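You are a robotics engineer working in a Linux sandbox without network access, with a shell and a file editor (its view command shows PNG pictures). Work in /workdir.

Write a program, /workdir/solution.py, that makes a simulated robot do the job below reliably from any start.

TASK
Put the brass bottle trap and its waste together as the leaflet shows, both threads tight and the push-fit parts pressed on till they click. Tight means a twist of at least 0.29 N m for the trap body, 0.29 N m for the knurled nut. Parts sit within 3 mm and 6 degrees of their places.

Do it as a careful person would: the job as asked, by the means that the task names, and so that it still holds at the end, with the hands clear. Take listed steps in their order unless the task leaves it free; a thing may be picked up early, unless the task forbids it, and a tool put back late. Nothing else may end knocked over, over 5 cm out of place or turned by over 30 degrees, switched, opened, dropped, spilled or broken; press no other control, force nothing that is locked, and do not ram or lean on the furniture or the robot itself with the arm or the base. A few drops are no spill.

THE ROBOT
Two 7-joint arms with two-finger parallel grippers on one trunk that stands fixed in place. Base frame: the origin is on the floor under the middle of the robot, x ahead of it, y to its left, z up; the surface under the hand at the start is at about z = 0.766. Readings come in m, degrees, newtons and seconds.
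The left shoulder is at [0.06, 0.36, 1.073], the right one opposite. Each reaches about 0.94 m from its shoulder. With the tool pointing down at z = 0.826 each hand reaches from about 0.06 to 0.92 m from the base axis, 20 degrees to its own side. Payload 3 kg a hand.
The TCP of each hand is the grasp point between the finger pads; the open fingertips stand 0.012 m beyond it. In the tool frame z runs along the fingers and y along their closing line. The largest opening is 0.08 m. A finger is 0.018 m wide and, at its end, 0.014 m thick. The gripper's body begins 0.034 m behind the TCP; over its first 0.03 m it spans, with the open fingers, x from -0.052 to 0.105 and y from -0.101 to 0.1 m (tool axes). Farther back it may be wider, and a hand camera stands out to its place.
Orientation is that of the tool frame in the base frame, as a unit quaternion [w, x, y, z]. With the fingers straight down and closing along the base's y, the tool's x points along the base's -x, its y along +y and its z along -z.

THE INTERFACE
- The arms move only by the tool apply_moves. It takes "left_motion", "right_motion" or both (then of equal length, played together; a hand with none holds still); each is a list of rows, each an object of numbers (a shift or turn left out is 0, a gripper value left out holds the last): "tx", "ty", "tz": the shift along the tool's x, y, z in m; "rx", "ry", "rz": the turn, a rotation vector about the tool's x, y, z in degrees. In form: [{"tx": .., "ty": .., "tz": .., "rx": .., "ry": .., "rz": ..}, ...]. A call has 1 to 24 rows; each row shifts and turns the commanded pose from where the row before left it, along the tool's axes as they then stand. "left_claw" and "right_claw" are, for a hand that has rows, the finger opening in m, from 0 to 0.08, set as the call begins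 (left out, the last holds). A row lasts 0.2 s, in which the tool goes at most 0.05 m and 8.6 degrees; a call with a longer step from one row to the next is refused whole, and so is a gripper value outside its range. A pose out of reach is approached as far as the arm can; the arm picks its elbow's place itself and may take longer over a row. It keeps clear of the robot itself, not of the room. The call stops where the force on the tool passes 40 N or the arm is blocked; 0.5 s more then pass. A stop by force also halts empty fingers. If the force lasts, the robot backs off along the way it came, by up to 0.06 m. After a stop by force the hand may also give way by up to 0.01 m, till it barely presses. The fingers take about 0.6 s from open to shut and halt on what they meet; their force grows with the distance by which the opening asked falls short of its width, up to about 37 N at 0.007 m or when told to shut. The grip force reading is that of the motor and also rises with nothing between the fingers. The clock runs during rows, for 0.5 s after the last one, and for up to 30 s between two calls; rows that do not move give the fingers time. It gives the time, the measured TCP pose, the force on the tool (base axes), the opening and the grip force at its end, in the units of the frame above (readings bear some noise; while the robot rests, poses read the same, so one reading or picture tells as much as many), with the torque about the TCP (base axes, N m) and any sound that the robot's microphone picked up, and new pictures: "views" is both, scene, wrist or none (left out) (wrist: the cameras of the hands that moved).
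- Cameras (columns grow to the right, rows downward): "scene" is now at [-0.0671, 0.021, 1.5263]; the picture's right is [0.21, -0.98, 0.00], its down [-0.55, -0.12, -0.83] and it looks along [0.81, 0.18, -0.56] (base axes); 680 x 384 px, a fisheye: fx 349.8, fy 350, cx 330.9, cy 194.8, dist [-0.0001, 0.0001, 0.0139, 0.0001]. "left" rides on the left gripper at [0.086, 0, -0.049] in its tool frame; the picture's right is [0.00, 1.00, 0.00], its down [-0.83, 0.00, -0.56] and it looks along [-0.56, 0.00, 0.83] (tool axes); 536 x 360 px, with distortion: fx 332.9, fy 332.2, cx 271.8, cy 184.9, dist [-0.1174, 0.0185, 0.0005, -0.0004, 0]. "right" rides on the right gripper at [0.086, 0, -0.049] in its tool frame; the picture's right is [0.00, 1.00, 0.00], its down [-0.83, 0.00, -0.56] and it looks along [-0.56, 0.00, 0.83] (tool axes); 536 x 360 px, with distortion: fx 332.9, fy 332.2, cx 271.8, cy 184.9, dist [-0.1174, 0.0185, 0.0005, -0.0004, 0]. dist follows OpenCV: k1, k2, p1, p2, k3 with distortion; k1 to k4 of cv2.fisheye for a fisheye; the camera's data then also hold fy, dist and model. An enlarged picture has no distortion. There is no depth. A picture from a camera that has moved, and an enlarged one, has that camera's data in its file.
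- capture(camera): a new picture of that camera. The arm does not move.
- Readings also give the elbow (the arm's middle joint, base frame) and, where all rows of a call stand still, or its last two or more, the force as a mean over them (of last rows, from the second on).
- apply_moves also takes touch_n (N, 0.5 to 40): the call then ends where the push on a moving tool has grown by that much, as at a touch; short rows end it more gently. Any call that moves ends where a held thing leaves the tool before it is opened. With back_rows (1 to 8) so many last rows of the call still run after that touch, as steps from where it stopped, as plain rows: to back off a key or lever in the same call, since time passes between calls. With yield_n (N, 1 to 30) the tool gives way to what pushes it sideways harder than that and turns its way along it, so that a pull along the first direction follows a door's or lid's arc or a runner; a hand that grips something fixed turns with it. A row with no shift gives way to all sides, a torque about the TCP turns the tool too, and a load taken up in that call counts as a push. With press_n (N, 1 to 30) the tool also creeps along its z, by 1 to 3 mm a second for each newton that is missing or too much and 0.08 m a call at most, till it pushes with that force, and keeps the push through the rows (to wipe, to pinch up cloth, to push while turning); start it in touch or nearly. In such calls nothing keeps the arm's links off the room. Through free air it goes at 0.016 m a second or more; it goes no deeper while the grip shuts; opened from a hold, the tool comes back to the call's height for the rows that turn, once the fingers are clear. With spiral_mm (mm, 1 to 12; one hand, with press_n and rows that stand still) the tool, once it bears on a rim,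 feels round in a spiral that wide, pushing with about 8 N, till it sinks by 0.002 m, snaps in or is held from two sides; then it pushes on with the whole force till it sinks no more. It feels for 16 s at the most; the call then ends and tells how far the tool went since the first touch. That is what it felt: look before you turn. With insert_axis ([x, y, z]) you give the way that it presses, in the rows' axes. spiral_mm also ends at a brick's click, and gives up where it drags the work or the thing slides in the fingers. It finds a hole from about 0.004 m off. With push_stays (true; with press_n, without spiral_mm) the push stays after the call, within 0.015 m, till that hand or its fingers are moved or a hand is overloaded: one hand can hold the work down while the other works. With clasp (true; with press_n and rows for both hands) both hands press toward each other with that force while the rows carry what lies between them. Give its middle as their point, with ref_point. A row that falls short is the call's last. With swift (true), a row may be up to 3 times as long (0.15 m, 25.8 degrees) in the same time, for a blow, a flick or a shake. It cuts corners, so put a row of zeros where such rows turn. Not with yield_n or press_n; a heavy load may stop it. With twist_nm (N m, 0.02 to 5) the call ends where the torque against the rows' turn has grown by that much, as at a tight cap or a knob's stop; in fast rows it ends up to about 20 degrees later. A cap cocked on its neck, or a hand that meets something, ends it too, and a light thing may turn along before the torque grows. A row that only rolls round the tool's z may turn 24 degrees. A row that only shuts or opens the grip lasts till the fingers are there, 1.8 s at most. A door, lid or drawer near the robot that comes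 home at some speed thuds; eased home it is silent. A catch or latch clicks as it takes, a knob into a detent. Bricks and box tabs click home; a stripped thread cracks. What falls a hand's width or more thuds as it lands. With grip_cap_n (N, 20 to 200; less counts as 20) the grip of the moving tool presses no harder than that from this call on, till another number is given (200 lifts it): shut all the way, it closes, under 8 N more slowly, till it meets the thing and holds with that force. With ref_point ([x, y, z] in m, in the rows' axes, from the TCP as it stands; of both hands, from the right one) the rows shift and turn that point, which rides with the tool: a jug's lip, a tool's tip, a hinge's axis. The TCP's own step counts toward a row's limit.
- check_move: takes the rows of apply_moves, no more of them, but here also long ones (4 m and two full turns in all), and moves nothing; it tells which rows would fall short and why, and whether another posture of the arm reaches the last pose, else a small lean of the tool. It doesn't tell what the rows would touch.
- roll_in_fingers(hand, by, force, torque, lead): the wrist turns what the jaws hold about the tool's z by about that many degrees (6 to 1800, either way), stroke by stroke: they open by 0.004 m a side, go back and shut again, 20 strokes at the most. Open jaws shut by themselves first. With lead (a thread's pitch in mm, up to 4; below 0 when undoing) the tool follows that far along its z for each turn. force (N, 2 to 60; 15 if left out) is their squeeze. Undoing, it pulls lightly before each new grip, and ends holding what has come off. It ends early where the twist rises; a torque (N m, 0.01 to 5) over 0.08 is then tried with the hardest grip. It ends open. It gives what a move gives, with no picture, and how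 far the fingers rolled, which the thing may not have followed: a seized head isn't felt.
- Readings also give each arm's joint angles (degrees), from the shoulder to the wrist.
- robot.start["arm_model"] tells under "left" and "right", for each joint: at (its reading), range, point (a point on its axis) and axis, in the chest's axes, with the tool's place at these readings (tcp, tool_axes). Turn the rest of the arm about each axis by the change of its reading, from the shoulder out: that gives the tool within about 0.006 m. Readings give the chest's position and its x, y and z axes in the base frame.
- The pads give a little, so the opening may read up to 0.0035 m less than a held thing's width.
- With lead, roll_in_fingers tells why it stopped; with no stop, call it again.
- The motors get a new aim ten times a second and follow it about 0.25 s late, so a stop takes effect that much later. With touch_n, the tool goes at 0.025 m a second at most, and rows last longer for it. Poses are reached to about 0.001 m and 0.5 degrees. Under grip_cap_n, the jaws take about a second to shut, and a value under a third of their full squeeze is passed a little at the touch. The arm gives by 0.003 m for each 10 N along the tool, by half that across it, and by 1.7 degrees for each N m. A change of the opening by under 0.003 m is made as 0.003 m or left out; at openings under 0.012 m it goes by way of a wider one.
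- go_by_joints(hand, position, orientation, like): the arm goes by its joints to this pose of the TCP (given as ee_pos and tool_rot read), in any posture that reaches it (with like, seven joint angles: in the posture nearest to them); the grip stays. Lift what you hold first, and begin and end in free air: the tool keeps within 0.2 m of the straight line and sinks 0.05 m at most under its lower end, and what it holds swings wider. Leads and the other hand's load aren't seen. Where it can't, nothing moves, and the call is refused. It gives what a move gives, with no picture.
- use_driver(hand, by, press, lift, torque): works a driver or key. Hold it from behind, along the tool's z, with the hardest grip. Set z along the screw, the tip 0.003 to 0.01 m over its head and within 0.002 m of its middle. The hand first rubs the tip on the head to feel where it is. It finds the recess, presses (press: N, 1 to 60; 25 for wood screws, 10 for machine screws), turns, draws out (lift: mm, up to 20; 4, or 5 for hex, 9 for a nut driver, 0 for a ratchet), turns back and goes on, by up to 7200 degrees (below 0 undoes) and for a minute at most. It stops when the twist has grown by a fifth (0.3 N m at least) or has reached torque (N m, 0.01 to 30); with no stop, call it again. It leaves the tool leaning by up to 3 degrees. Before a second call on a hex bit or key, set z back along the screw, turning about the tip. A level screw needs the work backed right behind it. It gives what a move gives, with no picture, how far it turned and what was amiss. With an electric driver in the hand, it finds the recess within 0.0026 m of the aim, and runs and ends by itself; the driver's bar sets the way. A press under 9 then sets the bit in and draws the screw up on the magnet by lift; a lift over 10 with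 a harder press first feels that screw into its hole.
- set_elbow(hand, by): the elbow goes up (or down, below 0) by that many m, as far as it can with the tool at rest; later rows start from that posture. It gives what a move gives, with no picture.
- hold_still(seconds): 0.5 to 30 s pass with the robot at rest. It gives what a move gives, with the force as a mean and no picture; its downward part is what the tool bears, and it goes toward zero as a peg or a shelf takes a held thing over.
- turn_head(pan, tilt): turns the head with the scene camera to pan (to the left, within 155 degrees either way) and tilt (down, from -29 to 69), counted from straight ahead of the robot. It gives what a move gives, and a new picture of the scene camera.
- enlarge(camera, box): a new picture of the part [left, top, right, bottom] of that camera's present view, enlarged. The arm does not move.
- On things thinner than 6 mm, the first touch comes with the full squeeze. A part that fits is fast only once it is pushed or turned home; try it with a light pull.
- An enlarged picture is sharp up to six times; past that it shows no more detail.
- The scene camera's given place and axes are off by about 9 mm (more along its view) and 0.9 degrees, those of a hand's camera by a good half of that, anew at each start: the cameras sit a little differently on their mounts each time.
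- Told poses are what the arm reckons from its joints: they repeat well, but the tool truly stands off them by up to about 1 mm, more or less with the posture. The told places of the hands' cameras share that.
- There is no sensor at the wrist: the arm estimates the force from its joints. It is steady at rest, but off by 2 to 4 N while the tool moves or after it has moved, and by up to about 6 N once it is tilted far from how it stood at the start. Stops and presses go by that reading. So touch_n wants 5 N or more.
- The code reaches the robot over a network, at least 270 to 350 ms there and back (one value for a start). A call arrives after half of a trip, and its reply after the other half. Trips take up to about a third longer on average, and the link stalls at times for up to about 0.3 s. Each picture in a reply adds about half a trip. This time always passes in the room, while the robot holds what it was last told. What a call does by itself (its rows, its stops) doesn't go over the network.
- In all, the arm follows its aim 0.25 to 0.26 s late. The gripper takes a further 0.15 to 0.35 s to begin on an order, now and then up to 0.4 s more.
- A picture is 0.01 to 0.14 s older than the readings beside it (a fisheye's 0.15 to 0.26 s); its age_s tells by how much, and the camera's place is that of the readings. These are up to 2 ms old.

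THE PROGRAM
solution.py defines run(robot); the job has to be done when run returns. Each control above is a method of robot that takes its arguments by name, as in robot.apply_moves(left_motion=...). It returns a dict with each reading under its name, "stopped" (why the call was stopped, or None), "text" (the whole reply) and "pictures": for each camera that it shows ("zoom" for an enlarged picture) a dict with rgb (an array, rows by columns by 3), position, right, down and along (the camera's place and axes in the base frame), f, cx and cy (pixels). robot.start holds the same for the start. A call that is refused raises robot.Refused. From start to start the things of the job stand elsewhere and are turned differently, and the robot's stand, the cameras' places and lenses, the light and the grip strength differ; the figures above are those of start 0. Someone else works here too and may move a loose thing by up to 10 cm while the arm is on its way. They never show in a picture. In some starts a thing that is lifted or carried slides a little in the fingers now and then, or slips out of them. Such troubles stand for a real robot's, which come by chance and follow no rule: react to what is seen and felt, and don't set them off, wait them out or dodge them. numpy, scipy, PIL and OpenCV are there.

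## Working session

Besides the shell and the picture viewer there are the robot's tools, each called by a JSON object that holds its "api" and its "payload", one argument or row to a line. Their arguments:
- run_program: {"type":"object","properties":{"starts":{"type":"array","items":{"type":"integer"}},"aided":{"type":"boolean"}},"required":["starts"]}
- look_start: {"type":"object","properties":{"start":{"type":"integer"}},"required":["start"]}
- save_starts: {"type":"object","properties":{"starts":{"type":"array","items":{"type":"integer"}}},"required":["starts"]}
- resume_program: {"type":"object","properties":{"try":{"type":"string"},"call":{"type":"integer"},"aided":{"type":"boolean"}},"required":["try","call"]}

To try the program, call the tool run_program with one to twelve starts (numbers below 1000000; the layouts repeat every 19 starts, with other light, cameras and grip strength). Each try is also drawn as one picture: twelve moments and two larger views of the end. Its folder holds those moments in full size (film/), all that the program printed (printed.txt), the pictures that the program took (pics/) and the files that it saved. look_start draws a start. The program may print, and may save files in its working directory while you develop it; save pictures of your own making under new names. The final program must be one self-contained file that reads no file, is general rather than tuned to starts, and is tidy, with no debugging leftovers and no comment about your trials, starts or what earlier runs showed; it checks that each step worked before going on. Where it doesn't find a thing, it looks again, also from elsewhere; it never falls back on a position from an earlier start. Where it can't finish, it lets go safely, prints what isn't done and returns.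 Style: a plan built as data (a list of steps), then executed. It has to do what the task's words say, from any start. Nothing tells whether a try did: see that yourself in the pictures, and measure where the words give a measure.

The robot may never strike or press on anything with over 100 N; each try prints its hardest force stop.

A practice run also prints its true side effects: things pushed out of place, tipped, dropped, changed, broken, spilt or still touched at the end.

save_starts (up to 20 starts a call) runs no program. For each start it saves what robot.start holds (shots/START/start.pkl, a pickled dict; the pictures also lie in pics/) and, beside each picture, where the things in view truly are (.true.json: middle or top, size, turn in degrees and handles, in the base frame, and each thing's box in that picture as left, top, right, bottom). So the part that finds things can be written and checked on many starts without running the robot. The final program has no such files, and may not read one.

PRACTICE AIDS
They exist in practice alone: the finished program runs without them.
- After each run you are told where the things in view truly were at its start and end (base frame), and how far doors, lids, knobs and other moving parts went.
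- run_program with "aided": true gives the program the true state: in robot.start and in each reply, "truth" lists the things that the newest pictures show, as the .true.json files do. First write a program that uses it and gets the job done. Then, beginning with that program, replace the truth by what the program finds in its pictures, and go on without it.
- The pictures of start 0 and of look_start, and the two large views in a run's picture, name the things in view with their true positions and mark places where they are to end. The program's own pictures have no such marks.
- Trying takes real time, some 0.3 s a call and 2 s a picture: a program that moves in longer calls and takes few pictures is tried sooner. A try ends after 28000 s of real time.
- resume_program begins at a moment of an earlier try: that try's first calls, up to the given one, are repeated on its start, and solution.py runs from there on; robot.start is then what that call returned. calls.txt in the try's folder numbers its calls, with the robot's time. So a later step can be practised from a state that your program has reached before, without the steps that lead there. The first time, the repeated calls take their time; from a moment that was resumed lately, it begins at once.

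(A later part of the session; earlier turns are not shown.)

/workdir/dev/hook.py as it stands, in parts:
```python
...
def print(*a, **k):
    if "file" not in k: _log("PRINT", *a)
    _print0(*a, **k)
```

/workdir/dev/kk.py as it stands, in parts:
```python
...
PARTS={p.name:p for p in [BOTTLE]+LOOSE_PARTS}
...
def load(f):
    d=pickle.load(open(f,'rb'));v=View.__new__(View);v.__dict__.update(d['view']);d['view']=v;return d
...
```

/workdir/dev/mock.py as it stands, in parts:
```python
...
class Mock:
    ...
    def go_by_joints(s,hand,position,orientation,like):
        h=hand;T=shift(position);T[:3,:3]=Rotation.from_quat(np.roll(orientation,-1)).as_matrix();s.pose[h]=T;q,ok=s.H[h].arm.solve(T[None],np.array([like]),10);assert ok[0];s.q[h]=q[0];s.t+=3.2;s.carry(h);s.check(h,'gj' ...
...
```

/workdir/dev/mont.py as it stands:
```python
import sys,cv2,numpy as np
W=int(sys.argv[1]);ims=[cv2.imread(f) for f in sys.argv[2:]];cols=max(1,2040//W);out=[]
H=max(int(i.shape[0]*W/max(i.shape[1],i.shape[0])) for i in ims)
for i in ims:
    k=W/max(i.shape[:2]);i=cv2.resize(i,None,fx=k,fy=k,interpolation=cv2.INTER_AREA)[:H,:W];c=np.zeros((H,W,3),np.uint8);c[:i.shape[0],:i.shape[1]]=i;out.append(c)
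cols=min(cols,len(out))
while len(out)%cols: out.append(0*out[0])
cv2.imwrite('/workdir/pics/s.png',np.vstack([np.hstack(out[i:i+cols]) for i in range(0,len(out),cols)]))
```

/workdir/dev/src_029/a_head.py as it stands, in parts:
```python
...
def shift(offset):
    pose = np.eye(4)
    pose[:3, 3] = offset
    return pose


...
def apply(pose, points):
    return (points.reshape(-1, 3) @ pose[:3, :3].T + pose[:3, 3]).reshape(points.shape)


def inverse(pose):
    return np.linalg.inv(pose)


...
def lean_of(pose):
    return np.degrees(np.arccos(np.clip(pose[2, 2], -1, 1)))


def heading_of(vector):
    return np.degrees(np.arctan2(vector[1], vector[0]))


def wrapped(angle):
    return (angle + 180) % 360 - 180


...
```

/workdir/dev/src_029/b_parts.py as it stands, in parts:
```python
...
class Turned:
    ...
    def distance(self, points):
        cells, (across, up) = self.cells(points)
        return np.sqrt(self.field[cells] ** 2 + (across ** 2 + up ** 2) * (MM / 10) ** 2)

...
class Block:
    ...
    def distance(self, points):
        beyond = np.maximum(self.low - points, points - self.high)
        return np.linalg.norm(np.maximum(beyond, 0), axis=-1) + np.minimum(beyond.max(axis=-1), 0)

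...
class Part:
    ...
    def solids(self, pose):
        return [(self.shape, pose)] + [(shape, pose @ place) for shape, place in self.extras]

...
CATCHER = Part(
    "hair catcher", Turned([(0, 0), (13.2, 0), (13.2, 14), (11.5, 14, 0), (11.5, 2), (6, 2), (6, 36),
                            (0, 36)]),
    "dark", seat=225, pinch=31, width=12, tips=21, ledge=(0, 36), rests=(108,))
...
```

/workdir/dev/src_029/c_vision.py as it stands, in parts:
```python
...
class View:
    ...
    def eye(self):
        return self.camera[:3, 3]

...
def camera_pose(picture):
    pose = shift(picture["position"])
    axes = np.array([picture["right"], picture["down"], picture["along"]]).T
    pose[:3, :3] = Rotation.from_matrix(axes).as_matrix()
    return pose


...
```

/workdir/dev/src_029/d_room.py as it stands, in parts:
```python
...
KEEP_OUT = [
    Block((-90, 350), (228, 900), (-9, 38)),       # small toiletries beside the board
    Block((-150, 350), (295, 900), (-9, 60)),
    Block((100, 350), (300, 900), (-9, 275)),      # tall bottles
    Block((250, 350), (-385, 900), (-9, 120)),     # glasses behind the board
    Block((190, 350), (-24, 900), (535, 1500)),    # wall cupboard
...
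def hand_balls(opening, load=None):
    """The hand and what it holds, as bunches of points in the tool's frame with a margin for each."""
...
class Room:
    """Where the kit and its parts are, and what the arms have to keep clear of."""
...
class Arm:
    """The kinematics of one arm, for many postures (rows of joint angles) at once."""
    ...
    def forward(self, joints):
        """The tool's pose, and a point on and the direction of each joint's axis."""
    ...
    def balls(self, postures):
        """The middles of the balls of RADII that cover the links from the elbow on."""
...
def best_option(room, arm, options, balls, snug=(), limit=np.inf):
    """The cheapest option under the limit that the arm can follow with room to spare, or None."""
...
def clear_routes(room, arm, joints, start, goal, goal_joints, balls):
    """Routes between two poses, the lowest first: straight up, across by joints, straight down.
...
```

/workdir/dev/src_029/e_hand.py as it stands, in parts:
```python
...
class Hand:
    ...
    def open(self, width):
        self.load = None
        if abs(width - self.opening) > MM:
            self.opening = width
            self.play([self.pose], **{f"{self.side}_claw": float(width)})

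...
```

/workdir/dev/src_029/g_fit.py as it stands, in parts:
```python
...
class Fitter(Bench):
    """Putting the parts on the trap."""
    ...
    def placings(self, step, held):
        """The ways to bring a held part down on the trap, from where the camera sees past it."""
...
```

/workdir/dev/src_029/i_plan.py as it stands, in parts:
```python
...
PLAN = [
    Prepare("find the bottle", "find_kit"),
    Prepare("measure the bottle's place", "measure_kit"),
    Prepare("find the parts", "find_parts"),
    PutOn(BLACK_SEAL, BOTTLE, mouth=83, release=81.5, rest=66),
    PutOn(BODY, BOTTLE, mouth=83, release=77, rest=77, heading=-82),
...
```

```bash
cd /workdir; L() { awk -v a=$2 -v b=$3 '$1>=a && $1<=b' runs/$1/log.txt | cut -c1-250; }; L 029_start218 316 336; echo; L 029_start219 326 345; echo; L 029_start217 330 362
```

```text
 316   767     apply r 3  [ 633.  -230.8  822.3] y29.8 l0.1 F [0.7, 0.7, -2.0] M [-0.02, 0.17, -0.16] w57.0 q [ 14  29  -1 119   1  32 -18]  
 317   771     apply r 4  [ 632.9 -230.9  972.8] y29.9 l0.1 F [0.2, 1.2, -2.0] M [-0.02, 0.0, -0.12] w57.0 q [ 14  13  -1 117   0  50 -17]  
 318   774     go_by r 0  [ 684.6   76.4 1065.1] y59.3 l0.2 F [1.6, 0.6, -1.4] M [0.2, -0.02, -0.1] w57.0 q [ 34  45   2  52  -2  83 -24]  
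 319   774 LOCATE waste body 0.62 kit [682.88  74.21 775.  ] moved [-0.06  0.42] fine [0.03 0.28] 
 319   774 LINEUP flange 0.53 0.54 0.56 in-hand change [-0.34  0.4   0.  ] foot [-0.28  0.56  0.  ] [ 1.02 -0.37  0.01] mid [ 684.29   76.8  1056.1 ] lean 1.1 head 29.3 foot 1047.1 
 320   777     apply r 3  [ 682.8   73.6 1033. ] y59.3 l1.1 F [0.4, 1.4, 0.3] M [0.03, 0.16, 0.0] w57.0 q [ 34  45   2  57  -2  79 -24]  
 321   780     apply r 10 {'touch_n': 8} [ 683.5   74.2 1024.2] y59.2 l1.2 F [-0.7, -0.1, 1.6] M [0.0, 0.0, 0.08] w57.0 q [ 34  45   2  58  -2  78 -23] stopped in row 9 (right hand): the force on the tool changed by as muc 
 322   782     apply r 5 {'touch_n': 8} [ 684.    74.3 1023.8] y59.1 l1.3 F [-0.5, 0.2, 2.3] M [0.0, 0.01, -0.04] w57.0 q [ 34  45   2  58  -3  78 -23] stopped in row 5 (right hand): the force on the tool changed by as muc 
 323   786     apply r 20 {'touch_n': 31} [ 684.1   74.1 1019.2] y59.7 l0.8 F [-1.5, 0.6, 2.8] M [0.03, 0.15, -0.01] w57.3 q [ 34  44   2  60  -2  76 -24] stopped in row 19 (right hand): the force on the tool passed its limit 
 323   786 PRINT Trying to put the flange on the waste body till it clicks: the right hand was stopped: stopped in row 19 (right hand): the force on the tool passed its limit at 40 N (the readings are from after the stop); the commanded pose is now t
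 324   788     apply r 1  [ 684.4   74.  1032.1] y59.6 l0.9 F [0.9, 0.6, -1.0] M [0.07, 0.15, -0.27] w57.3 q [ 34  44   2  58  -3  78 -24]  
 325   790     go_by r 0  [ 632.5 -230.6 1033.2] y29.9 l0.1 F [2.1, 1.2, -2.9] M [-0.06, 0.37, -0.13] w57.3 q [ 15   9  -3 113   0  58 -18]  
 326   793     apply r 6  [ 632.9 -230.2  833.3] y30.0 l0.2 F [1.1, 1.2, 0.0] M [0.0, 0.15, -0.06] w57.3 q [ 14  28  -2 119   1  33 -18]  
 327   798     apply r 22 {'touch_n': 7} [ 632.9 -230.8  792.7] y30.0 l0.2 F [-0.9, 1.2, 1.7] M [0.11, 0.0, 0.12] w57.3 q [ 14  33  -1 118   1  29 -18] stopped in row 22 (right hand): the force on the tool changed by as mu 
 328   800     apply r 2 {'touch_n': 7} [ 632.9 -230.8  792.6] y29.9 l0.2 F [-2.7, 1.1, 6.2] M [0.01, -0.04, 0.09] w57.3 q [ 14  33  -2 118   1  29 -18]  
 329   802     apply r 1 {'_claw': 0.0673} [ 632.9 -230.9  792.6] y30.0 l0.2 F [-0.7, 1.2, 1.9] M [0.08, -0.01, 0.12] w67.3 q [ 14  33  -1 118   1  29 -18]  
 330   804     apply r 3 {'touch_n': 12} [ 633.  -230.8  839.8] y30.0 l0.2 F [0.0, 1.4, -0.4] M [-0.03, 0.11, -0.2] w67.3 q [ 14  27  -1 119   1  34 -18]  
 331   809     go_by r 0  [ 632.4 -230.5  869.9] y-5.0 l0.1 F [0.2, 1.8, -0.8] M [-0.07, 0.17, -0.23] w67.3 q [ 16  23  -4 119   2  38  16]  
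 332   810     apply r 1 {'_claw': 0.0714} [ 632.4 -230.4  869.9] y-5.0 l0.1 F [1.0, 1.7, 0.0] M [-0.05, 0.19, -0.22] w71.2 q [ 16  23  -4 119   2  38  16]  
 333   810 EXAMINE flange 0.43 0.62 mid [ 633.03 -230.3   784.18] lean 0.7 head -0.2 foot 775.2 
 334   812     apply r 2  [ 632.5 -231.2  819.5] y-5.0 l0.6 F [-0.3, 0.5, 1.5] M [0.08, 0.2, 0.01] w71.2 q [ 16  29  -3 119   4  31  15]  
 335   812 EXAMINE flange 0.57 0.63 mid [ 632.73 -230.11  784.18] lean 0.7 head -0.2 foot 775.2 
 336   815     apply r 1  [ 632.4 -230.7  819.4] y-4.9 l0.7 F [-0.1, 0.2, 1.4] M [0.08, 0.21, 0.03] w71.2 q [ 16  29  -3 119   4  31  15]  

 326   764     apply l 1 {'_claw': 0.026} [576.6 -76.7 867.6] y-134.8 l44.9 F [0.6, -2.5, -0.5] M [-0.12, 0.07, 0.08] w26.4 q [ 36  43  17  91 -62  71 -50]  
 327   764 EXAMINE hair catcher 0.68 0.64 mid [620.58 -40.25 793.5 ] lean 0.0 head 0.0 foot 775.5 
 328   766     apply l 2  [607.4 -53.5 829.9] y-134.8 l44.9 F [0.5, -1.7, 0.2] M [-0.12, 0.14, 0.07] w26.4 q [ 35  47  15  89 -64  66 -50]  
 329   766 EXAMINE hair catcher 0.67 0.69 mid [620.5  -40.68 793.5 ] lean 0.0 head 0.0 foot 775.5 
 330   768     apply l 1  [607.6 -53.3 829.4] y-134.8 l44.9 F [0.8, -1.5, 0.3] M [-0.13, 0.16, 0.09] w26.4 q [ 35  47  15  89 -64  66 -50]  
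 331   770     apply l 7 {'touch_n': 7} [620.9 -40.7 811.3] y-134.8 l44.9 F [0.9, -1.8, -0.3] M [0.01, 0.18, 0.07] w26.4 q [ 34  49  14  89 -66  65 -50]  
 332   772     apply l 1 {'grip_cap_n': 200, '_claw': 0.0} [620.7 -40.8 811.3] y-134.8 l44.9 F [0.8, -2.0, -0.4] M [0.04, 0.14, 0.11] w10.8 q [ 34  49  14  89 -66  65 -50]  
 333   773     apply l 3  [620.2 -40.6 841.5] y-134.8 l44.9 F [1.0, -2.4, 0.4] M [-0.12, 0.18, -0.07] w10.8 q [ 34  46  14  90 -64  66 -52]  
 334   777     apply l 7  [ 620.1  -40.3 1101.4] y-135.1 l45.0 F [0.5, -1.9, -1.7] M [-0.04, 0.01, -0.05] w10.8 q [ 32  26  18  86 -54  80 -71]  
 335   778     go_by l 0  [ 580.3   65.2 1100.7] y-114.1 l45.1 F [2.4, -3.1, -0.6] M [0.02, 0.28, 0.01] w10.8 q [  9  19  39  98 -52  92 -56]  
 336   780     apply l 1  [ 579.8   64.9 1089.3] y-114.3 l45.1 F [1.9, -3.3, 0.3] M [0.09, 0.38, -0.01] w10.8 q [  9  19  38  99 -52  91 -55]  
 337   780 LOCATE flange 0.69 kit [586.3   74.91 775.5 ] moved [ 1.36 -1.12] fine [ 0.   -0.15] 
 338   784     apply l 2  [ 580.    65.1 1148.6] y-114.3 l45.0 F [1.6, -1.8, -1.4] M [0.06, 0.18, -0.05] w10.8 q [ 10  17  39  94 -50  96 -60]  
 339   788     go_by l 0  [ 571.9   85.8 1119.2] y29.7 l51.3 F [0.6, 0.8, -2.2] M [-0.18, 0.16, 0.06] w10.8 q [  7  27  11  79  33 109  49] stopped (left hand): the force on the tool passed its limit at 40 N (t ['the left wrist leant on something, up
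 339   788 line_up TROUBLE the left hand was stopped: stopped (left hand): the force on the tool passed its limit at 40 N (the readings are from after the stop); the commanded pose is now the measured one
 339   788 LINEUP hair catcher 0.44 0.32 0.41 in-hand change [-1.84  2.34  0.02] foot [-0.07  3.87 -0.09] [ 4.84 -5.66 -1.55] mid [ 568.45   87.02 1101.47] lean 1.4 head 163.2 foot 1083.5 
 339   788 PRINT Trying to put the hair catcher on the flange: the left hand was stopped: stopped (left hand): the force on the tool passed its limit at 40 N (the readings are from after the stop); the commanded pose is now the measured one
 340   792     go_by l 0  [ 620.3  -40.3 1111.3] y-134.9 l45.0 F [1.6, -0.4, -0.8] M [-0.19, 0.18, -0.09] w10.8 q [ 31  26  20  85 -54  82 -71]  
 341   795     apply l 7  [620.2 -41.8 851.8] y-135.0 l45.0 F [1.2, -2.2, 0.1] M [-0.07, 0.29, 0.06] w10.8 q [ 33  45  15  90 -64  66 -52]  
 342   800     apply l 22 {'touch_n': 7} [620.8 -41.2 810.9] y-134.8 l45.1 F [0.2, -1.6, 5.8] M [0.16, 0.18, 0.14] w10.8 q [ 34  49  14  89 -66  64 -49]  
 343   802     apply l 1 {'_claw': 0.0208} [620.8 -41.3 811. ] y-134.9 l45.0 F [1.5, -3.3, -0.5] M [0.09, 0.12, 0.12] w20.8 q [ 34  49  14  89 -66  64 -49]  
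 344   804     apply l 3 {'touch_n': 12} [595.2 -65.7 843.6] y-134.9 l45.0 F [2.1, -1.4, -0.6] M [-0.08, 0.19, 0.04] w20.8 q [ 36  46  15  90 -63  68 -50]  
 345   811     apply l 6  [ 595.3  -65.3 1043.8] y-134.9 l44.9 F [2.2, -1.6, -0.8] M [-0.11, 0.17, 0.04] w20.8 q [ 35  29  19  88 -55  79 -64]  

 330   789     apply r 7 {'touch_n': 7} [666.1 -42.1 811.5] y-134.8 l45.0 F [-0.8, 2.3, 2.3] M [-0.15, 0.12, 0.06] w25.5 q [ 33  41  -3 102 123  13  48]  
 331   790     apply r 1 {'grip_cap_n': 200, '_claw': 0.0} [666.1 -42.1 811.7] y-134.8 l45.0 F [-0.8, 2.5, 2.5] M [-0.14, 0.14, 0.03] w10.8 q [ 33  41  -3 102 123  13  48]  
 332   792     apply r 3  [666.8 -42.  840.9] y-134.9 l44.9 F [-0.5, 0.8, -0.5] M [-0.06, 0.05, -0.04] w10.8 q [ 32  37  -1 104 118  12  52]  
 333   796     apply r 6  [ 586.7  -41.7 1040.7] y-134.9 l44.9 F [1.3, 1.1, -0.3] M [0.08, 0.19, -0.05] w10.8 q [ 32   5   5 129  73   6 101]  
 333   796 REFUSED go_by_joints it found no way there; nothing moved
 334   798     apply r 5  [ 567.  -101.1  872.1] y-134.8 l45.0 F [0.3, 1.4, 2.1] M [-0.18, 0.2, 0.06] w10.8 q [ 33  19  -4 128 132  16  37]  
 335   805     go_by r 0  [ 520.7   18.1 1089.5] y164.8 l45.0 F [1.0, -0.3, 1.9] M [0.03, 0.2, 0.09] w10.6 q [  3   0  44 123 -57  49 -81]  
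 336   806     apply r 3  [ 621.1   77.8 1089.9] y164.8 l45.0 F [-1.9, 0.6, 1.8] M [-0.07, 0.07, 0.01] w10.6 q [  7  26  46  98 -70  61 -83]  
 337   806 LOCATE flange 0.18 kit [632.25  75.04 775.4 ] moved [0. 0.] fine [ 7.75 -0.12] 
 337   806 LINEUP hair catcher 0.57 0.56 0.63 in-hand change [0.26 0.06 0.  ] foot [ 0.33 -0.68  0.02] [-2.38 -0.28 -2.12] mid [ 621.34   77.85 1072.05] lean 2.4 head -62.3 foot 1054.1 
 338   810     apply r 3  [ 631.4   74.2 1059.8] y165.1 l44.2 F [-0.5, 1.6, 6.1] M [-0.05, 0.15, 0.05] w10.6 q [  6  28  44  99 -73  57 -80]  
 339   811     apply r 12 {'touch_n': 8} [ 631.6   74.6 1059.8] y165.1 l44.1 F [-1.9, 0.8, 3.5] M [-0.04, 0.06, 0.02] w10.6 q [  6  28  44  99 -72  57 -80] stopped in row 4 (right hand): the force on the tool changed by as muc 
 340   813     apply r 14 {'touch_n': 8} [ 631.6   74.9 1059.8] y165.1 l44.1 F [-1.5, 1.0, 3.2] M [-0.03, 0.15, 0.02] w10.6 q [  7  28  44  99 -72  57 -80] stopped in row 4 (right hand): the force on the tool changed by as muc 
 341   830     apply r 3 {'press_n': 10, 'spiral_mm': 4} [ 632.3   74.7 1059.5] y164.8 l44.5 F [-2.0, -1.7, 8.5] M [0.05, 0.11, 0.22] w11.1 q [  8  27  42  99 -72  56 -79]  ['the right tool went since the first touch: [0.0004, -0.0003, 0.0]']
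 342   832     apply r 14 {'touch_n': 8} [ 632.7   74.8 1059.5] y164.8 l44.7 F [-2.1, 1.1, 3.2] M [-0.07, 0.08, -0.06] w11.1 q [  8  27  42  99 -72  56 -79] stopped in row 4 (right hand): the force on the tool changed by as muc 
 343   834     apply r 14 {'touch_n': 8} [ 632.3   74.8 1059.4] y164.8 l44.5 F [0.2, -0.4, 1.3] M [0.11, 0.22, 0.13] w11.1 q [  8  27  42  99 -72  57 -80] stopped in row 4 (right hand): the force on the tool changed by as muc 
 344   835     apply r 1  [ 633.1   74.8 1059.6] y164.8 l44.6 F [-0.1, -0.8, 4.0] M [-0.09, 0.34, 0.16] w11.1 q [  8  27  42  98 -72  57 -80]  
 345   838     go_by r 0  [ 622.8   79.9 1089.8] y157.1 l44.4 F [1.3, 0.5, 2.2] M [0.04, 0.39, 0.04] w11.1 q [ 10  28  44  94 -69  67 -77]  
 346   838 LOCATE flange 0.28 kit [632.25  75.04 775.4 ] moved [0. 0.] fine [ 3.51 -3.82] 
 346   838 LINEUP hair catcher 0.66 0.52 0.62 in-hand change [-0.84  0.1  -0.02] foot [-0.74 -0.4  -0.01] [-1.59 -0.36 -1.37] mid [ 622.29   80.73 1071.95] lean 1.8 head -71.4 foot 1054.0 
 347   841     apply r 3  [ 632.4   73.9 1059.7] y157.3 l43.3 F [-1.0, 0.3, 6.2] M [-0.1, 0.16, 0.05] w11.1 q [  9  29  43  95 -70  63 -75]  
 348   843     apply r 13 {'touch_n': 8} [ 632.5   74.3 1059.7] y157.2 l43.5 F [2.0, -0.4, 2.6] M [0.16, 0.42, 0.14] w11.1 q [ 10  29  43  95 -70  63 -75] stopped in row 4 (right hand): the force on the tool changed by as muc 
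 349   844     apply r 14 {'touch_n': 8} [ 632.3   73.9 1059.7] y157.2 l43.5 F [2.3, -0.4, 2.2] M [-0.02, 0.5, 0.05] w11.1 q [ 10  29  43  95 -70  63 -75] stopped in row 4 (right hand): the force on the tool changed by as muc 
 350   863     apply r 3 {'press_n': 10, 'spiral_mm': 4} [ 630.8   71.2 1037. ] y157.2 l43.7 F [0.1, 0.5, 3.3] M [0.01, 0.3, 0.09] w11.1 q [ 11  30  40  97 -72  61 -73] stopped in row 3 (right hand): it sank and bears again, or is held fro ['the righ
 351   864     apply r 2 {'touch_n': 8} [ 630.5   72.1 1037. ] y157.2 l43.9 F [0.3, 0.4, 9.5] M [-0.1, 0.28, 0.06] w11.1 q [ 11  30  40  97 -72  61 -72]  
 352   866     apply r 1 {'_claw': 0.021} [ 630.5   72.2 1037. ] y157.2 l43.9 F [0.4, 0.5, 1.9] M [-0.1, 0.34, 0.12] w21.0 q [ 11  30  40  97 -72  61 -72]  
 353   868     apply r 3  [ 592.3   84.5 1076.3] y157.3 l43.6 F [1.0, -0.4, 1.4] M [0.03, 0.23, 0.1] w21.0 q [ 11  24  43  99 -67  64 -74]  
 354   868 LOCATE flange 0.69 kit [630.51  74.87 775.4 ] moved [-1.74 -0.17] fine [-0.02  0.09] 
 354   868 INSPECT hair catcher 0.71 0.68 0.70 mid [ 629.34   74.49 1025.42] lean 0.0 head -71.4 foot 1007.4 height 232.0 
 355   875     go_by r 0  [ 630.9   74.7 1101. ] y59.7 l0.2 F [1.3, 2.1, -1.2] M [-0.2, 0.14, -0.03] w21.0 q [ 29  32  12  69  -6  80 -20]  
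 356   877     apply r 1 {'_claw': 0.0} [ 630.6   74.9 1100.8] y59.9 l0.1 F [1.7, 1.8, -1.6] M [-0.08, 0.25, 0.05] w0.0 q [ 29  32  12  69  -6  80 -20]  
 357   877 LOCATE flange 0.62 kit [632.61  75.71 775.4 ] moved [2.1  0.84] fine [-0.11  0.17] 
 358   880     apply r 3  [ 632.4   75.7 1060.7] y59.9 l0.1 F [-0.4, 1.0, 1.4] M [-0.07, 0.23, 0.12] w0.0 q [ 29  33  12  73  -7  74 -19]  
 359   885     apply r 24 {'touch_n': 12} [ 632.6   76.3 1047.8] y59.9 l0.2 F [0.6, 0.4, 0.8] M [-0.14, 0.26, -0.05] w0.0 q [ 29  33  12  75  -7  72 -19] stopped in row 23 (right hand): the force on the tool changed by as mu 
 360   886     apply r 1  [ 632.7   75.8 1059.9] y59.9 l0.4 F [0.1, 1.4, 1.0] M [-0.22, 0.19, 0.01] w0.0 q [ 29  33  12  74  -7  74 -19]  
 361   887     apply r 2  [ 632.7   75.7 1120.3] y59.9 l0.2 F [0.5, 0.8, 0.3] M [-0.06, 0.02, 0.0] w0.0 q [ 29  33  12  65  -6  82 -20]  
 361   887 PRESSED hair catcher -0.6000000000000458
 362   887 LOCATE flange 0.63 kit [632.65  75.65 775.4 ] moved [ 0.04 -0.05] fine [-0.05  0.13] 
 362   887 INSPECT hair catcher 0.61 0.67 0.66 0.67 mid [ 631.57   72.94 1025.81] lean 7.3 head -71.2 foot 1008.0 height 232.6 
```

```bash
cd /workdir; grep "^ 339" runs/029_start219/log.txt | head -1 | cut -c200-600; ls runs/029_start217/v03[3-6]* runs/029_start219/v03[3-6]*; python3 dev/mont.py 670 runs/029_start217/v0337* runs/029_start217/v0346* runs/029_start217/v0354* runs/029_start217/v0362* runs/029_start219/v0337* runs/029_start218/v0335*
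```

```text
 at 40 N (t ['the left wrist leant on something, up to 6 N', 'stopped (left hand): the force on the tool passed its limit at 40 N (the readings are from after the stop); the commanded pose is now the measured one']
runs/029_start217/v0337_lineup.jpg
runs/029_start217/v0346_lineup.jpg
runs/029_start217/v0354_inspect.jpg
runs/029_start217/v0362_inspect.jpg
runs/029_start217/v0369_inspect.jpg
runs/029_start219/v0337_lineup.jpg
runs/029_start219/v0349_examine.jpg
runs/029_start219/v0351_examine.jpg
runs/029_start219/v0359_lineup.jpg
runs/029_start219/v0364_inspect.jpg
```

View /workdir/pics/s.png

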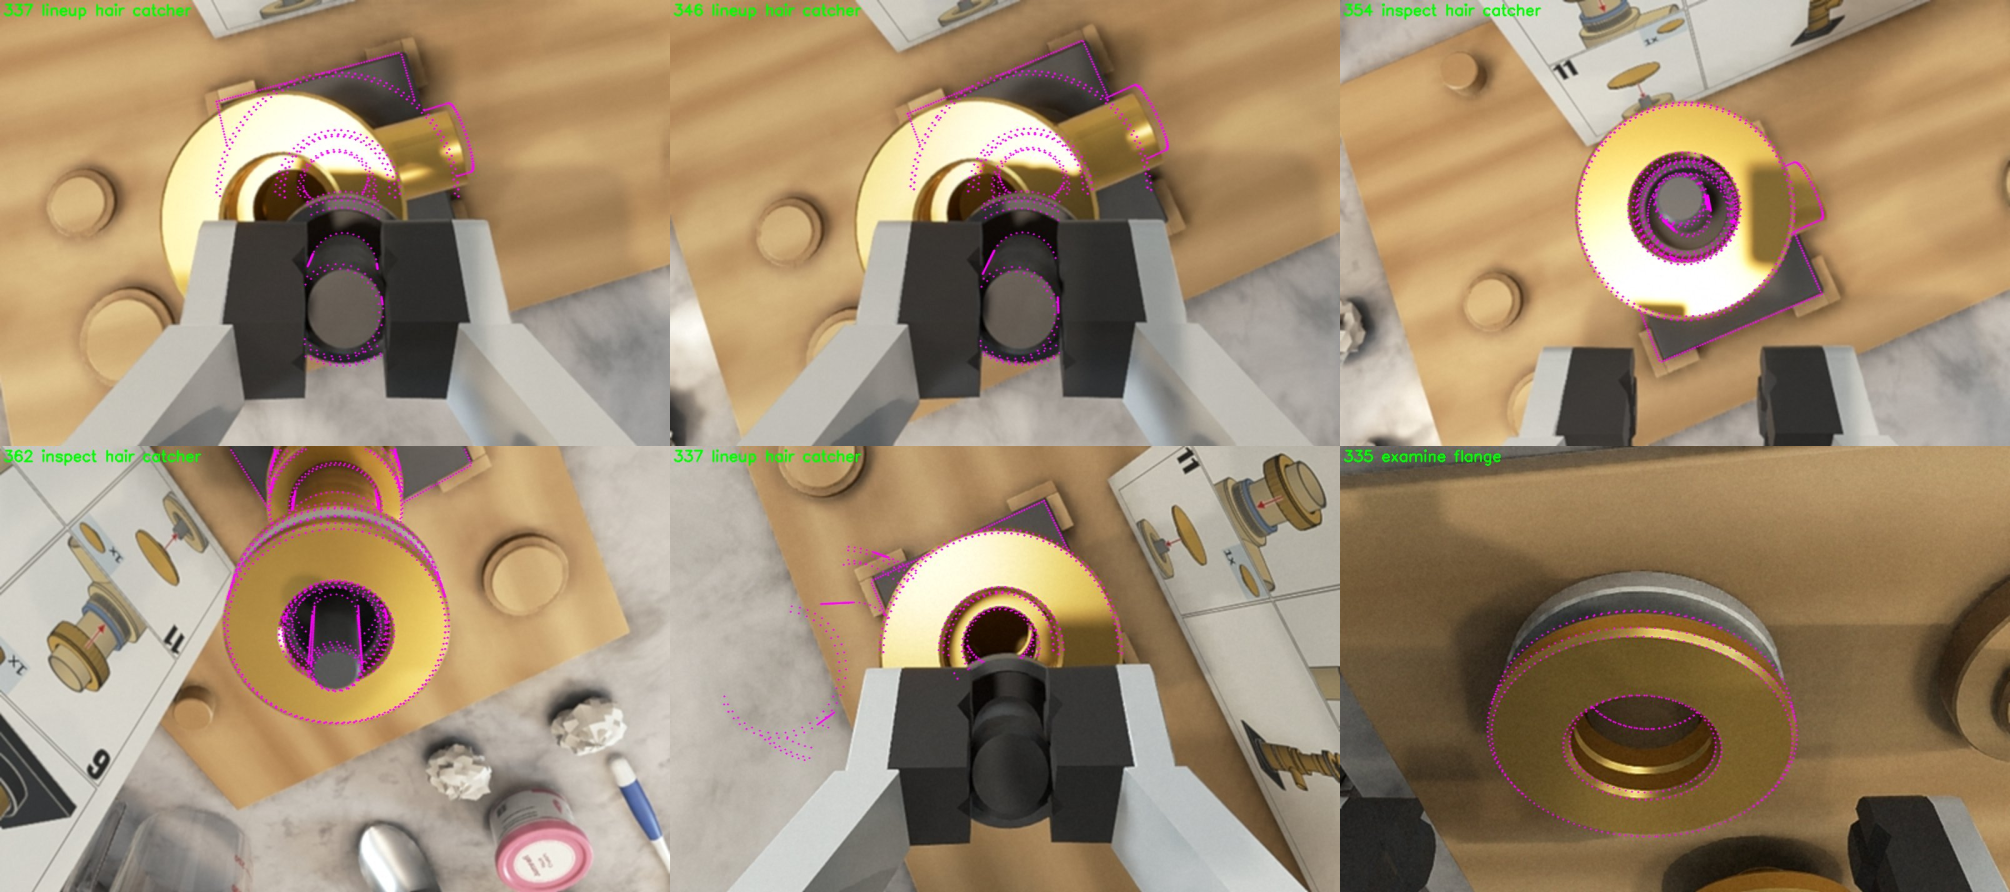

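```bash
cd /workdir/dev; cat > t_swing.py <<'E'
from kk import *
def setup(run,step,side):
    st=pickle.load(open('/workdir/runs/%s/start.pkl'%run,'rb'));d=pickle.load(open('/workdir/runs/%s/step%02d.pkl'%(run,step),'rb'))['state']
    chest=shift(st['chest position']);chest[:3,:3]=np.array(st['chest axes']).T
    arm=Arm(st['arm_model'][side],chest);room=Room(d['kit']);room.fitted={PARTS[a]:T for a,T in d['fitted'].items()};room.loose={PARTS[a]:T for a,T in d['loose'].items()}
    return arm,room
def names(room):
    n=['counter','board']+['keep%d'%i for i in range(len(KEEP_OUT))]+['leaflet','jug','trunk']
    for p in (*room.fitted,*room.loose): n+=[p.name]*len(p.solids(np.eye(4)))
    return n
def near(room,pts,m):
    g=[(sh.distance(apply(inverse(T),pts))-m) for sh,T,_ in room.solids(())];i=np.argmin([x.min() for x in g]);return '%s %.0f #%d'%(names(room)[i],g[i].min()*1e3,g[i].argmin())
def trace(arm,room,qs,op=0.011):
    B=hand_balls(op)
    for q in qs:
        T=arm.forward(q[None])[0][0]
        print(q.round(),(T[:3,3]*1e3).round(),'y%.0f l%.0f'%(wrapped(heading_of(T[:3,1])-90),180-lean_of(T)),'| hand',near(room,apply(T,B[0].reshape(-1,3)),B[1].ravel()),'| arm',near(room,arm.balls(q[None])[0],arm.RADII))
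if __name__=='__main__':
    arm,room=setup('029_start217',13,'right');room.loose.pop(CATCHER)
    trace(arm,room,np.linspace([33,19,-4,128,132,16,37.],[3,0,44,123,-57,49,-81.],16))
    print();trace(arm,room,np.linspace([32,37,-1,104,118,12,52.],[32,5,5,129,73,6,101.],5))
    print();trace(arm,room,np.linspace([32,5,5,129,73,6,101.],[33,19,-4,128,132,16,37.],5))
    print();trace(arm,room,np.linspace([3,0,44,123,-57,49,-81.],[7,26,46,98,-70,61,-83.],5))
    arm,room=setup('029_start219',13,'left');room.loose.pop(CATCHER);print()
    a,b=np.array([10,17,39,94,-50,96,-60.]),np.array([7,27,11,79,33,109,49.])
    trace(arm,room,a+(b-a)*np.linspace(0,1.6,17)[:,None])
E
python3 t_swing.py; awk '$1>=318 && $1<=330' ../runs/029_start217/log.txt | cut -c1-220; ls ../runs/029_start217/film
```

```text
[ 33.  19.  -4. 128. 132.  16.  37.] [ 566. -106.  871.] y-136 l45 | hand dome 77 #761 | arm trunk 30 #1
[ 31.  18.  -1. 128. 119.  18.  29.] [570. -83. 890.] y-117 l46 | hand white seal 75 #511 | arm trunk 29 #1
[ 29.  16.   2. 127. 107.  20.  21.] [570. -59. 908.] y-99 l46 | hand waste body 59 #996 | arm trunk 28 #1
[ 27.  15.   6. 127.  94.  23.  13.] [566. -36. 926.] y-78 l45 | hand trap body 55 #702 | arm trunk 28 #1
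[ 25.  14.   9. 127.  82.  25.   6.] [558. -16. 943.] y-54 l44 | hand flange 24 #1023 | arm trunk 27 #1
[ 23.  13.  12. 126.  69.  27.  -2.] [548.   2. 958.] y-27 l41 | hand flange 20 #761 | arm trunk 26 #1
[ 21.  11.  15. 126.  56.  29. -10.] [536.  16. 971.] y-1 l37 | hand flange 41 #751 | arm trunk 26 #1
[ 19.  10.  18. 126.  44.  31. -18.] [524.  26. 982.] y23 l32 | hand flange 43 #652 | arm trunk 25 #1
[ 17.   9.  22. 125.  31.  34. -26.] [512.  31. 992.] y43 l26 | hand flange 46 #204 | arm trunk 25 #1
[ 15.   8.  25. 125.  19.  36. -34.] [ 504.   33. 1001.] y60 l20 | hand flange 49 #137 | arm trunk 25 #1
[ 13.   6.  28. 125.   6.  38. -42.] [ 498.   31. 1010.] y78 l14 | hand flange 32 #132 | arm trunk 25 #1
[ 11.   5.  31. 124.  -7.  40. -50.] [ 497.   27. 1020.] y96 l11 | hand flange 44 #132 | arm trunk 26 #1
[  9.   4.  34. 124. -19.  42. -57.] [ 499.   23. 1033.] y114 l16 | hand flange 62 #131 | arm trunk 26 #1
[  7.   3.  38. 124. -32.  45. -65.] [ 505.   18. 1049.] y133 l25 | hand flange 79 #415 | arm trunk 27 #1
[  5.   1.  41. 123. -44.  47. -73.] [ 513.   15. 1069.] y150 l35 | hand flange 80 #415 | arm trunk 28 #1
[  3.   0.  44. 123. -57.  49. -81.] [ 523.   15. 1094.] y164 l45 | hand flange 88 #250 | arm trunk 28 #1

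[ 32.  37.  -1. 104. 118.  12.  52.] [667. -40. 845.] y-135 l46 | hand trap body 10 #461 | arm flange 51 #6
[ 32.  29.   0. 110. 107.  10.  64.] [651. -39. 897.] y-134 l45 | hand trap body 24 #415 | arm trunk 50 #1
[ 32.  21.   2. 116.  96.   9.  76.] [632. -39. 946.] y-134 l44 | hand flange 32 #480 | arm trunk 28 #1
[ 32.  13.   4. 123.  84.   8.  89.] [611. -41. 993.] y-134 l44 | hand flange 55 #488 | arm trunk 15 #1
[ 32.   5.   5. 129.  73.   6. 101.] [ 586.  -43. 1037.] y-135 l45 | hand flange 68 #415 | arm trunk 20 #1

[ 32.   5.   5. 129.  73.   6. 101.] [ 586.  -43. 1037.] y-135 l45 | hand flange 68 #415 | arm trunk 20 #1
[ 32.   8.   3. 129.  88.   8.  85.] [583. -63. 989.] y-134 l43 | hand flange 71 #483 | arm trunk 17 #1
[ 32.  12.   0. 128. 102.  11.  69.] [577. -79. 945.] y-134 l43 | hand flange 66 #480 | arm trunk 18 #1
[ 33.  16.  -2. 128. 117.  14.  53.] [570. -93. 906.] y-134 l44 | hand waste body 80 #480 | arm trunk 23 #1
[ 33.  19.  -4. 128. 132.  16.  37.] [ 566. -106.  871.] y-136 l45 | hand dome 77 #761 | arm trunk 30 #1

[  3.   0.  44. 123. -57.  49. -81.] [ 523.   15. 1094.] y164 l45 | hand flange 88 #250 | arm trunk 28 #1
[  4.   6.  44. 117. -60.  52. -82.] [ 543.   37. 1095.] y166 l45 | hand flange 70 #250 | arm trunk 25 #1
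[  5.  13.  45. 110. -64.  55. -82.] [ 566.   56. 1094.] y166 l45 | hand flange 57 #250 | arm trunk 29 #1
[  6.  20.  46. 104. -67.  58. -82.] [ 590.   72. 1090.] y166 l44 | hand flange 48 #253 | arm trunk 41 #1
[  7.  26.  46.  98. -70.  61. -83.] [ 615.   83. 1081.] y166 l44 | hand flange 39 #253 | arm trunk 57 #1

[ 10.  17.  39.  94. -50.  96. -60.] [ 574.   62. 1142.] y-115 l45 | hand flange 98 #702 | arm trunk 31 #2
[ 10.  18.  36.  92. -42.  97. -49.] [ 570.   77. 1123.] y-100 l39 | hand flange 79 #253 | arm trunk 38 #2
[  9.  19.  33.  91. -33.  99. -38.] [ 564.   87. 1107.] y-85 l34 | hand flange 64 #255 | arm trunk 46 #2
[  9.  20.  31.  90. -25. 100. -27.] [ 558.   94. 1096.] y-70 l30 | hand flange 53 #699 | arm trunk 53 #2
[  9.  21.  28.  88. -17. 101. -16.] [ 553.   97. 1088.] y-54 l29 | hand flange 45 #702 | arm trunk 61 #2
[  8.  22.  25.  86.  -8. 102.  -6.] [ 549.   97. 1084.] y-39 l29 | hand flange 41 #702 | arm trunk 69 #2
[  8.  23.  22.  85.  -0. 104.   5.] [ 548.   94. 1084.] y-24 l31 | hand flange 41 #702 | arm keep4 49 #8
[  8.  24.  19.  84.   8. 105.  16.] [ 550.   91. 1088.] y-10 l35 | hand flange 44 #702 | arm keep4 32 #8
[  8.  25.  17.  82.  16. 106.  27.] [ 554.   87. 1095.] y5 l40 | hand flange 51 #702 | arm keep4 18 #8
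[  7.  26.  14.  80.  25. 108.  38.] [ 562.   83. 1106.] y18 l45 | hand flange 62 #701 | arm keep4 7 #8
[  7.  27.  11.  79.  33. 109.  49.] [ 573.   81. 1120.] y30 l51 | hand flange 77 #701 | arm keep4 -1 #8
[  7.  28.   8.  78.  41. 110.  60.] [ 586.   80. 1137.] y40 l57 | hand leaflet 80 #128 | arm keep4 -8 #8
[  6.  29.   5.  76.  50. 112.  71.] [ 602.   82. 1156.] y49 l63 | hand leaflet 71 #132 | arm keep4 -11 #8
[  6.  30.   3.  74.  58. 113.  82.] [ 619.   88. 1178.] y56 l69 | hand leaflet 68 #132 | arm keep4 -14 #8
[  6.  31.  -0.  73.  66. 114.  93.] [ 636.   96. 1201.] y61 l75 | hand keep4 57 #361 | arm keep4 -16 #8
[  6.  32.  -3.  72.  74. 116. 104.] [ 654.  108. 1226.] y64 l81 | hand keep4 23 #361 | arm keep4 -17 #8
[  5.  33.  -6.  70.  83. 117. 114.] [ 671.  123. 1252.] y65 l87 | hand keep4 -6 #361 | arm keep4 -20 #8
 318   753     apply r 3  [ 632.6   75.2 1038.1] y60.0 l0.3 F [1.4, 1.4, 1.3] M [-0.24, 0.38, 0.15] w28.6 q [ 28  34  12  76  -7  71 -19]  
 319   759     apply r 23 {'touch_n': 31} [ 633.8   75.  1030.1] y60.0 l0.3 F [3.2, 1.2, 3.5] M [0.0, 0.2, -0.07] w28.6 q [ 28  34  13  77  -7  70 -19] stopped in row 23 (right hand): the force on the tool changed by as 
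 320   760     apply r 1  [ 632.5   74.9 1036.7] y60.0 l0.2 F [-1.3, 1.3, 1.2] M [-0.29, 0.06, -0.05] w28.6 q [ 28  33  13  76  -7  71 -19]  
 321   761     apply r 2  [ 633.2   75.1 1096.4] y60.0 l0.3 F [2.3, -0.1, 0.3] M [0.01, 0.3, 0.05] w28.6 q [ 28  33  13  69  -7  79 -20]  
 321   761 PRESSED flange -0.30000000000007887
 322   761 LOCATE waste body 0.59 kit [632.25  75.04 775.4 ] moved [-0.69 -0.15] fine [-0.04  0.  ] 
 322   761 INSPECT flange 0.65 0.65 0.65 0.64 0.65 0.64 mid [ 632.06   74.23 1011.01] lean 0.0 head 30.0 foot 1002.0 height 226.6 
 322   761 ===== 13 put the hair catcher on the flange cpu 243 real 2063
 323   779     go_by r 0  [ 623.6  -79.7 1068.1] y-135.0 l45.0 F [-0.2, 1.3, 1.2] M [-0.14, 0.17, 0.09] w28.6 q [ 27   4   3 127  63  12 107]  
 324   781     apply r 5  [623.7 -79.4 868.1] y-134.8 l45.1 F [0.4, 0.9, 1.1] M [-0.06, 0.21, -0.05] w28.6 q [ 32  27  -3 116 122  14  46]  
 325   782     apply r 1 {'_claw': 0.026} [623.6 -79.4 867.8] y-134.8 l45.0 F [0.3, 1.1, 0.1] M [-0.18, 0.21, 0.02] w25.5 q [ 32  27  -3 116 122  14  47]  
 326   782 EXAMINE hair catcher 0.70 0.67 mid [666.78 -41.72 793.4 ] lean 0.0 head 0.0 foot 775.4 
 327   785     apply r 2  [653.6 -54.5 830. ] y-134.8 l45.0 F [0.3, 0.9, 1.9] M [-0.15, 0.17, 0.03] w25.5 q [ 33  37  -3 107 123  14  47]  
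 328   785 EXAMINE hair catcher 0.69 0.73 mid [666.65 -41.63 793.4 ] lean 0.0 head 0.0 foot 775.4 
 329   787     apply r 1  [653.8 -54.7 830.1] y-134.8 l45.0 F [0.9, 1.4, 1.8] M [-0.21, 0.16, 0.13] w25.5 q [ 33  37  -3 107 123  14  47]  
 330   789     apply r 7 {'touch_n': 7} [666.1 -42.1 811.5] y-134.8 l45.0 F [-0.8, 2.3, 2.3] M [-0.15, 0.12, 0.06] w25.5 q [ 33  41  -3 102 123  13  48]  
00_0s.png
01_44s.png
02_76s.png
03_133s.png
04_182s.png
05_225s.png
06_298s.png
07_376s.png
08_471s.png
09_585s.png
10_779s.png
11_951s.png
```

```bash
cd /workdir/dev; cat > t_swing2.py <<'E'
from t_swing import *
arm,room=setup('029_start219',13,'left');room.loose.pop(CATCHER)
d=load('/workdir/runs/029_start219/k0337_lineup.pkl');st=d['after'];room.kit=st['kit']
b=Fitter.__new__(Fitter);b.room=room
class H: pass
b.hand=H();S0=pickle.load(open('/workdir/runs/029_start219/start.pkl','rb'))
T0=shift(S0['left_ee_pos']);T0[:3,:3]=Rotation.from_quat(np.roll(S0['left_tool_rot'],-1)).as_matrix();b.hand.mount=inverse(T0)@camera_pose(S0['pictures']['left'])
held=st['load'][1];step=PLAN[13]
o=best_option(room,arm,b.placings(step,held),hand_balls(0.022),room.fitted)
print(o.cost,o.joints,o.path[0][:3,3],heading_of(o.path[0][:3,1])-90)
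q0=np.array([9,19,38,99,-52,91,-55.]);T=arm.forward(q0[None])[0][0]
start=shift([0.5798,0.0649,1.0893]-T[:3,3])@T
for up,over,q in clear_routes(room,arm,q0,start,o.path[0],o.joints,hand_balls(0.011,(CATCHER,held)))[:3]:
    print(up[:3,3]*1e3,over[:3,3]*1e3,q)
up,over,q=clear_routes(room,arm,q0,start,o.path[0],o.joints,hand_balls(0.011,(CATCHER,held)))[0]
trace(arm,room,np.linspace([10,17,39,94,-50,96,-60.],q,12))
print(arm.low,arm.high)
E
python3 t_swing2.py; grep -h "go_by" ../runs/029_start2*/log.txt | wc -l;  grep -h "REFUSED" ../runs/02[569]_start2*/log.txt
```

```text
0.08486146897710793 [ 7.94 18.09  4.82 98.2  47.17 87.23 56.7 ] [0.6  0.09 1.09] 57.401670735011436
[ 579.8    64.9  1149.22] [ 598.01   88.51 1149.22] [ 7.45 15.82  4.8  93.34 47.15 92.45 61.61]
[ 499.81   63.72 1089.3 ] [ 518.02   87.33 1089.22] [  9.02   4.89   5.66 115.99  49.3   83.09  54.15]
[ 499.81   63.72 1119.22] [ 518.02   87.33 1119.22] [  8.77   3.25   5.55 113.9   49.03  85.82  56.72]
[ 10.  17.  39.  94. -50.  96. -60.] [ 574.   62. 1142.] y-115 l45 | hand flange 98 #702 | arm trunk 31 #2
[ 10.  17.  36.  94. -41.  96. -49.] [ 567.   75. 1122.] y-101 l38 | hand flange 78 #253 | arm trunk 36 #2
[ 10.  17.  33.  94. -32.  95. -38.] [ 559.   84. 1106.] y-85 l32 | hand flange 63 #255 | arm trunk 40 #2
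[  9.  17.  30.  94. -24.  95. -27.] [ 552.   90. 1094.] y-70 l27 | hand flange 52 #699 | arm trunk 45 #2
[  9.  17.  27.  94. -15.  95. -16.] [ 546.   92. 1087.] y-54 l24 | hand flange 45 #702 | arm trunk 50 #2
[ 9. 16. 23. 94. -6. 94. -5.] [ 543.   92. 1084.] y-38 l23 | hand flange 42 #702 | arm trunk 55 #2
[ 9. 16. 20. 94.  3. 94.  6.] [ 543.   90. 1085.] y-21 l25 | hand flange 43 #702 | arm trunk 60 #2
[ 8. 16. 17. 94. 12. 94. 17.] [ 546.   87. 1090.] y-5 l28 | hand flange 47 #702 | arm keep4 58 #8
[ 8. 16. 14. 94. 21. 93. 28.] [ 554.   84. 1099.] y12 l33 | hand flange 55 #702 | arm keep4 44 #8
[ 8. 16. 11. 93. 29. 93. 39.] [ 565.   83. 1113.] y28 l39 | hand flange 67 #702 | arm keep4 33 #8
[ 8. 16.  8. 93. 38. 93. 51.] [ 580.   84. 1129.] y43 l46 | hand flange 84 #702 | arm keep4 24 #8
[ 7. 16.  5. 93. 47. 92. 62.] [ 598.   89. 1149.] y57 l52 | hand leaflet 88 #132 | arm keep4 17 #8
[-164.  -99. -164.    6. -164.  -33. -209.] [164.  99. 164. 174. 164. 179. 119.]
347
 333   796 REFUSED go_by_joints it found no way there; nothing moved
```

```bash
cd /workdir/dev; cat > t_swing3.py <<'E'
from t_swing import *
import t_swing
arm,room=setup('029_start217',13,'right');room.loose.pop(CATCHER)
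d=load('/workdir/runs/029_start217/k0337_lineup.pkl');held=d['state']['load'][1]
t_swing.hand_balls=lambda op:S.hand_balls(op,(CATCHER,held))
trace(arm,room,np.linspace([33,19,-4,128,132,16,37.],[3,0,44,123,-57,49,-81.],31)[4:16])
E
python3 t_swing3.py; cat > exp.py <<'E'
import numpy as np
from scipy.spatial.transform import Rotation as R
def run(robot):
    def tr(tag):
        r=robot.capture(camera="scene")
        print(tag,[(t['name'],t['centre'],t['tilt']) for t in r['truth'] if t['name'] in('trap bottle','waste flange','inlet tube')])
    tr('before')
    rot=(R.from_rotvec([0,0,164.8],degrees=True)*R.from_rotvec([0,180+45,0],degrees=True)).as_quat()
    r=robot.go_by_joints(hand='right',position=[.5207,.0181,1.0895],orientation=np.roll(rot,1).tolist(),like=[3,0,44,123,-57,49,-81])
    print(r['text'])
    tr('after')
E
cp exp.py ../solution.py
```

```text
[ 29.  16.   2. 127. 107.  20.  21.] [570. -59. 908.] y-99 l46 | hand waste body 59 #1055 | arm trunk 28 #1
[ 28.  16.   4. 127. 100.  22.  17.] [569. -48. 918.] y-89 l46 | hand trap body 52 #745 | arm trunk 28 #1
[ 27.  15.   6. 127.  94.  23.  13.] [566. -36. 926.] y-78 l45 | hand trap body 45 #745 | arm trunk 28 #1
[ 26.  15.   7. 127.  88.  24.   9.] [563. -26. 935.] y-66 l45 | hand flange 35 #1086 | arm trunk 27 #1
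[ 25.  14.   9. 127.  82.  25.   6.] [558. -16. 943.] y-54 l44 | hand flange 24 #1086 | arm trunk 27 #1
[ 24.  13.  10. 126.  75.  26.   2.] [553.  -6. 951.] y-41 l42 | hand flange 19 #812 | arm trunk 26 #1
[ 23.  13.  12. 126.  69.  27.  -2.] [548.   2. 958.] y-27 l41 | hand flange 20 #814 | arm trunk 26 #1
[ 22.  12.  14. 126.  63.  28.  -6.] [542.  10. 965.] y-14 l39 | hand flange 28 #809 | arm trunk 26 #1
[ 21.  11.  15. 126.  56.  29. -10.] [536.  16. 971.] y-1 l37 | hand flange 41 #806 | arm trunk 26 #1
[ 20.  11.  17. 126.  50.  30. -14.] [530.  21. 977.] y11 l34 | hand flange 42 #749 | arm trunk 25 #1
[ 19.  10.  18. 126.  44.  31. -18.] [524.  26. 982.] y23 l32 | hand flange 43 #749 | arm trunk 25 #1
[ 18.  10.  20. 126.  38.  32. -22.] [518.  29. 987.] y33 l29 | hand flange 45 #215 | arm trunk 25 #1
```

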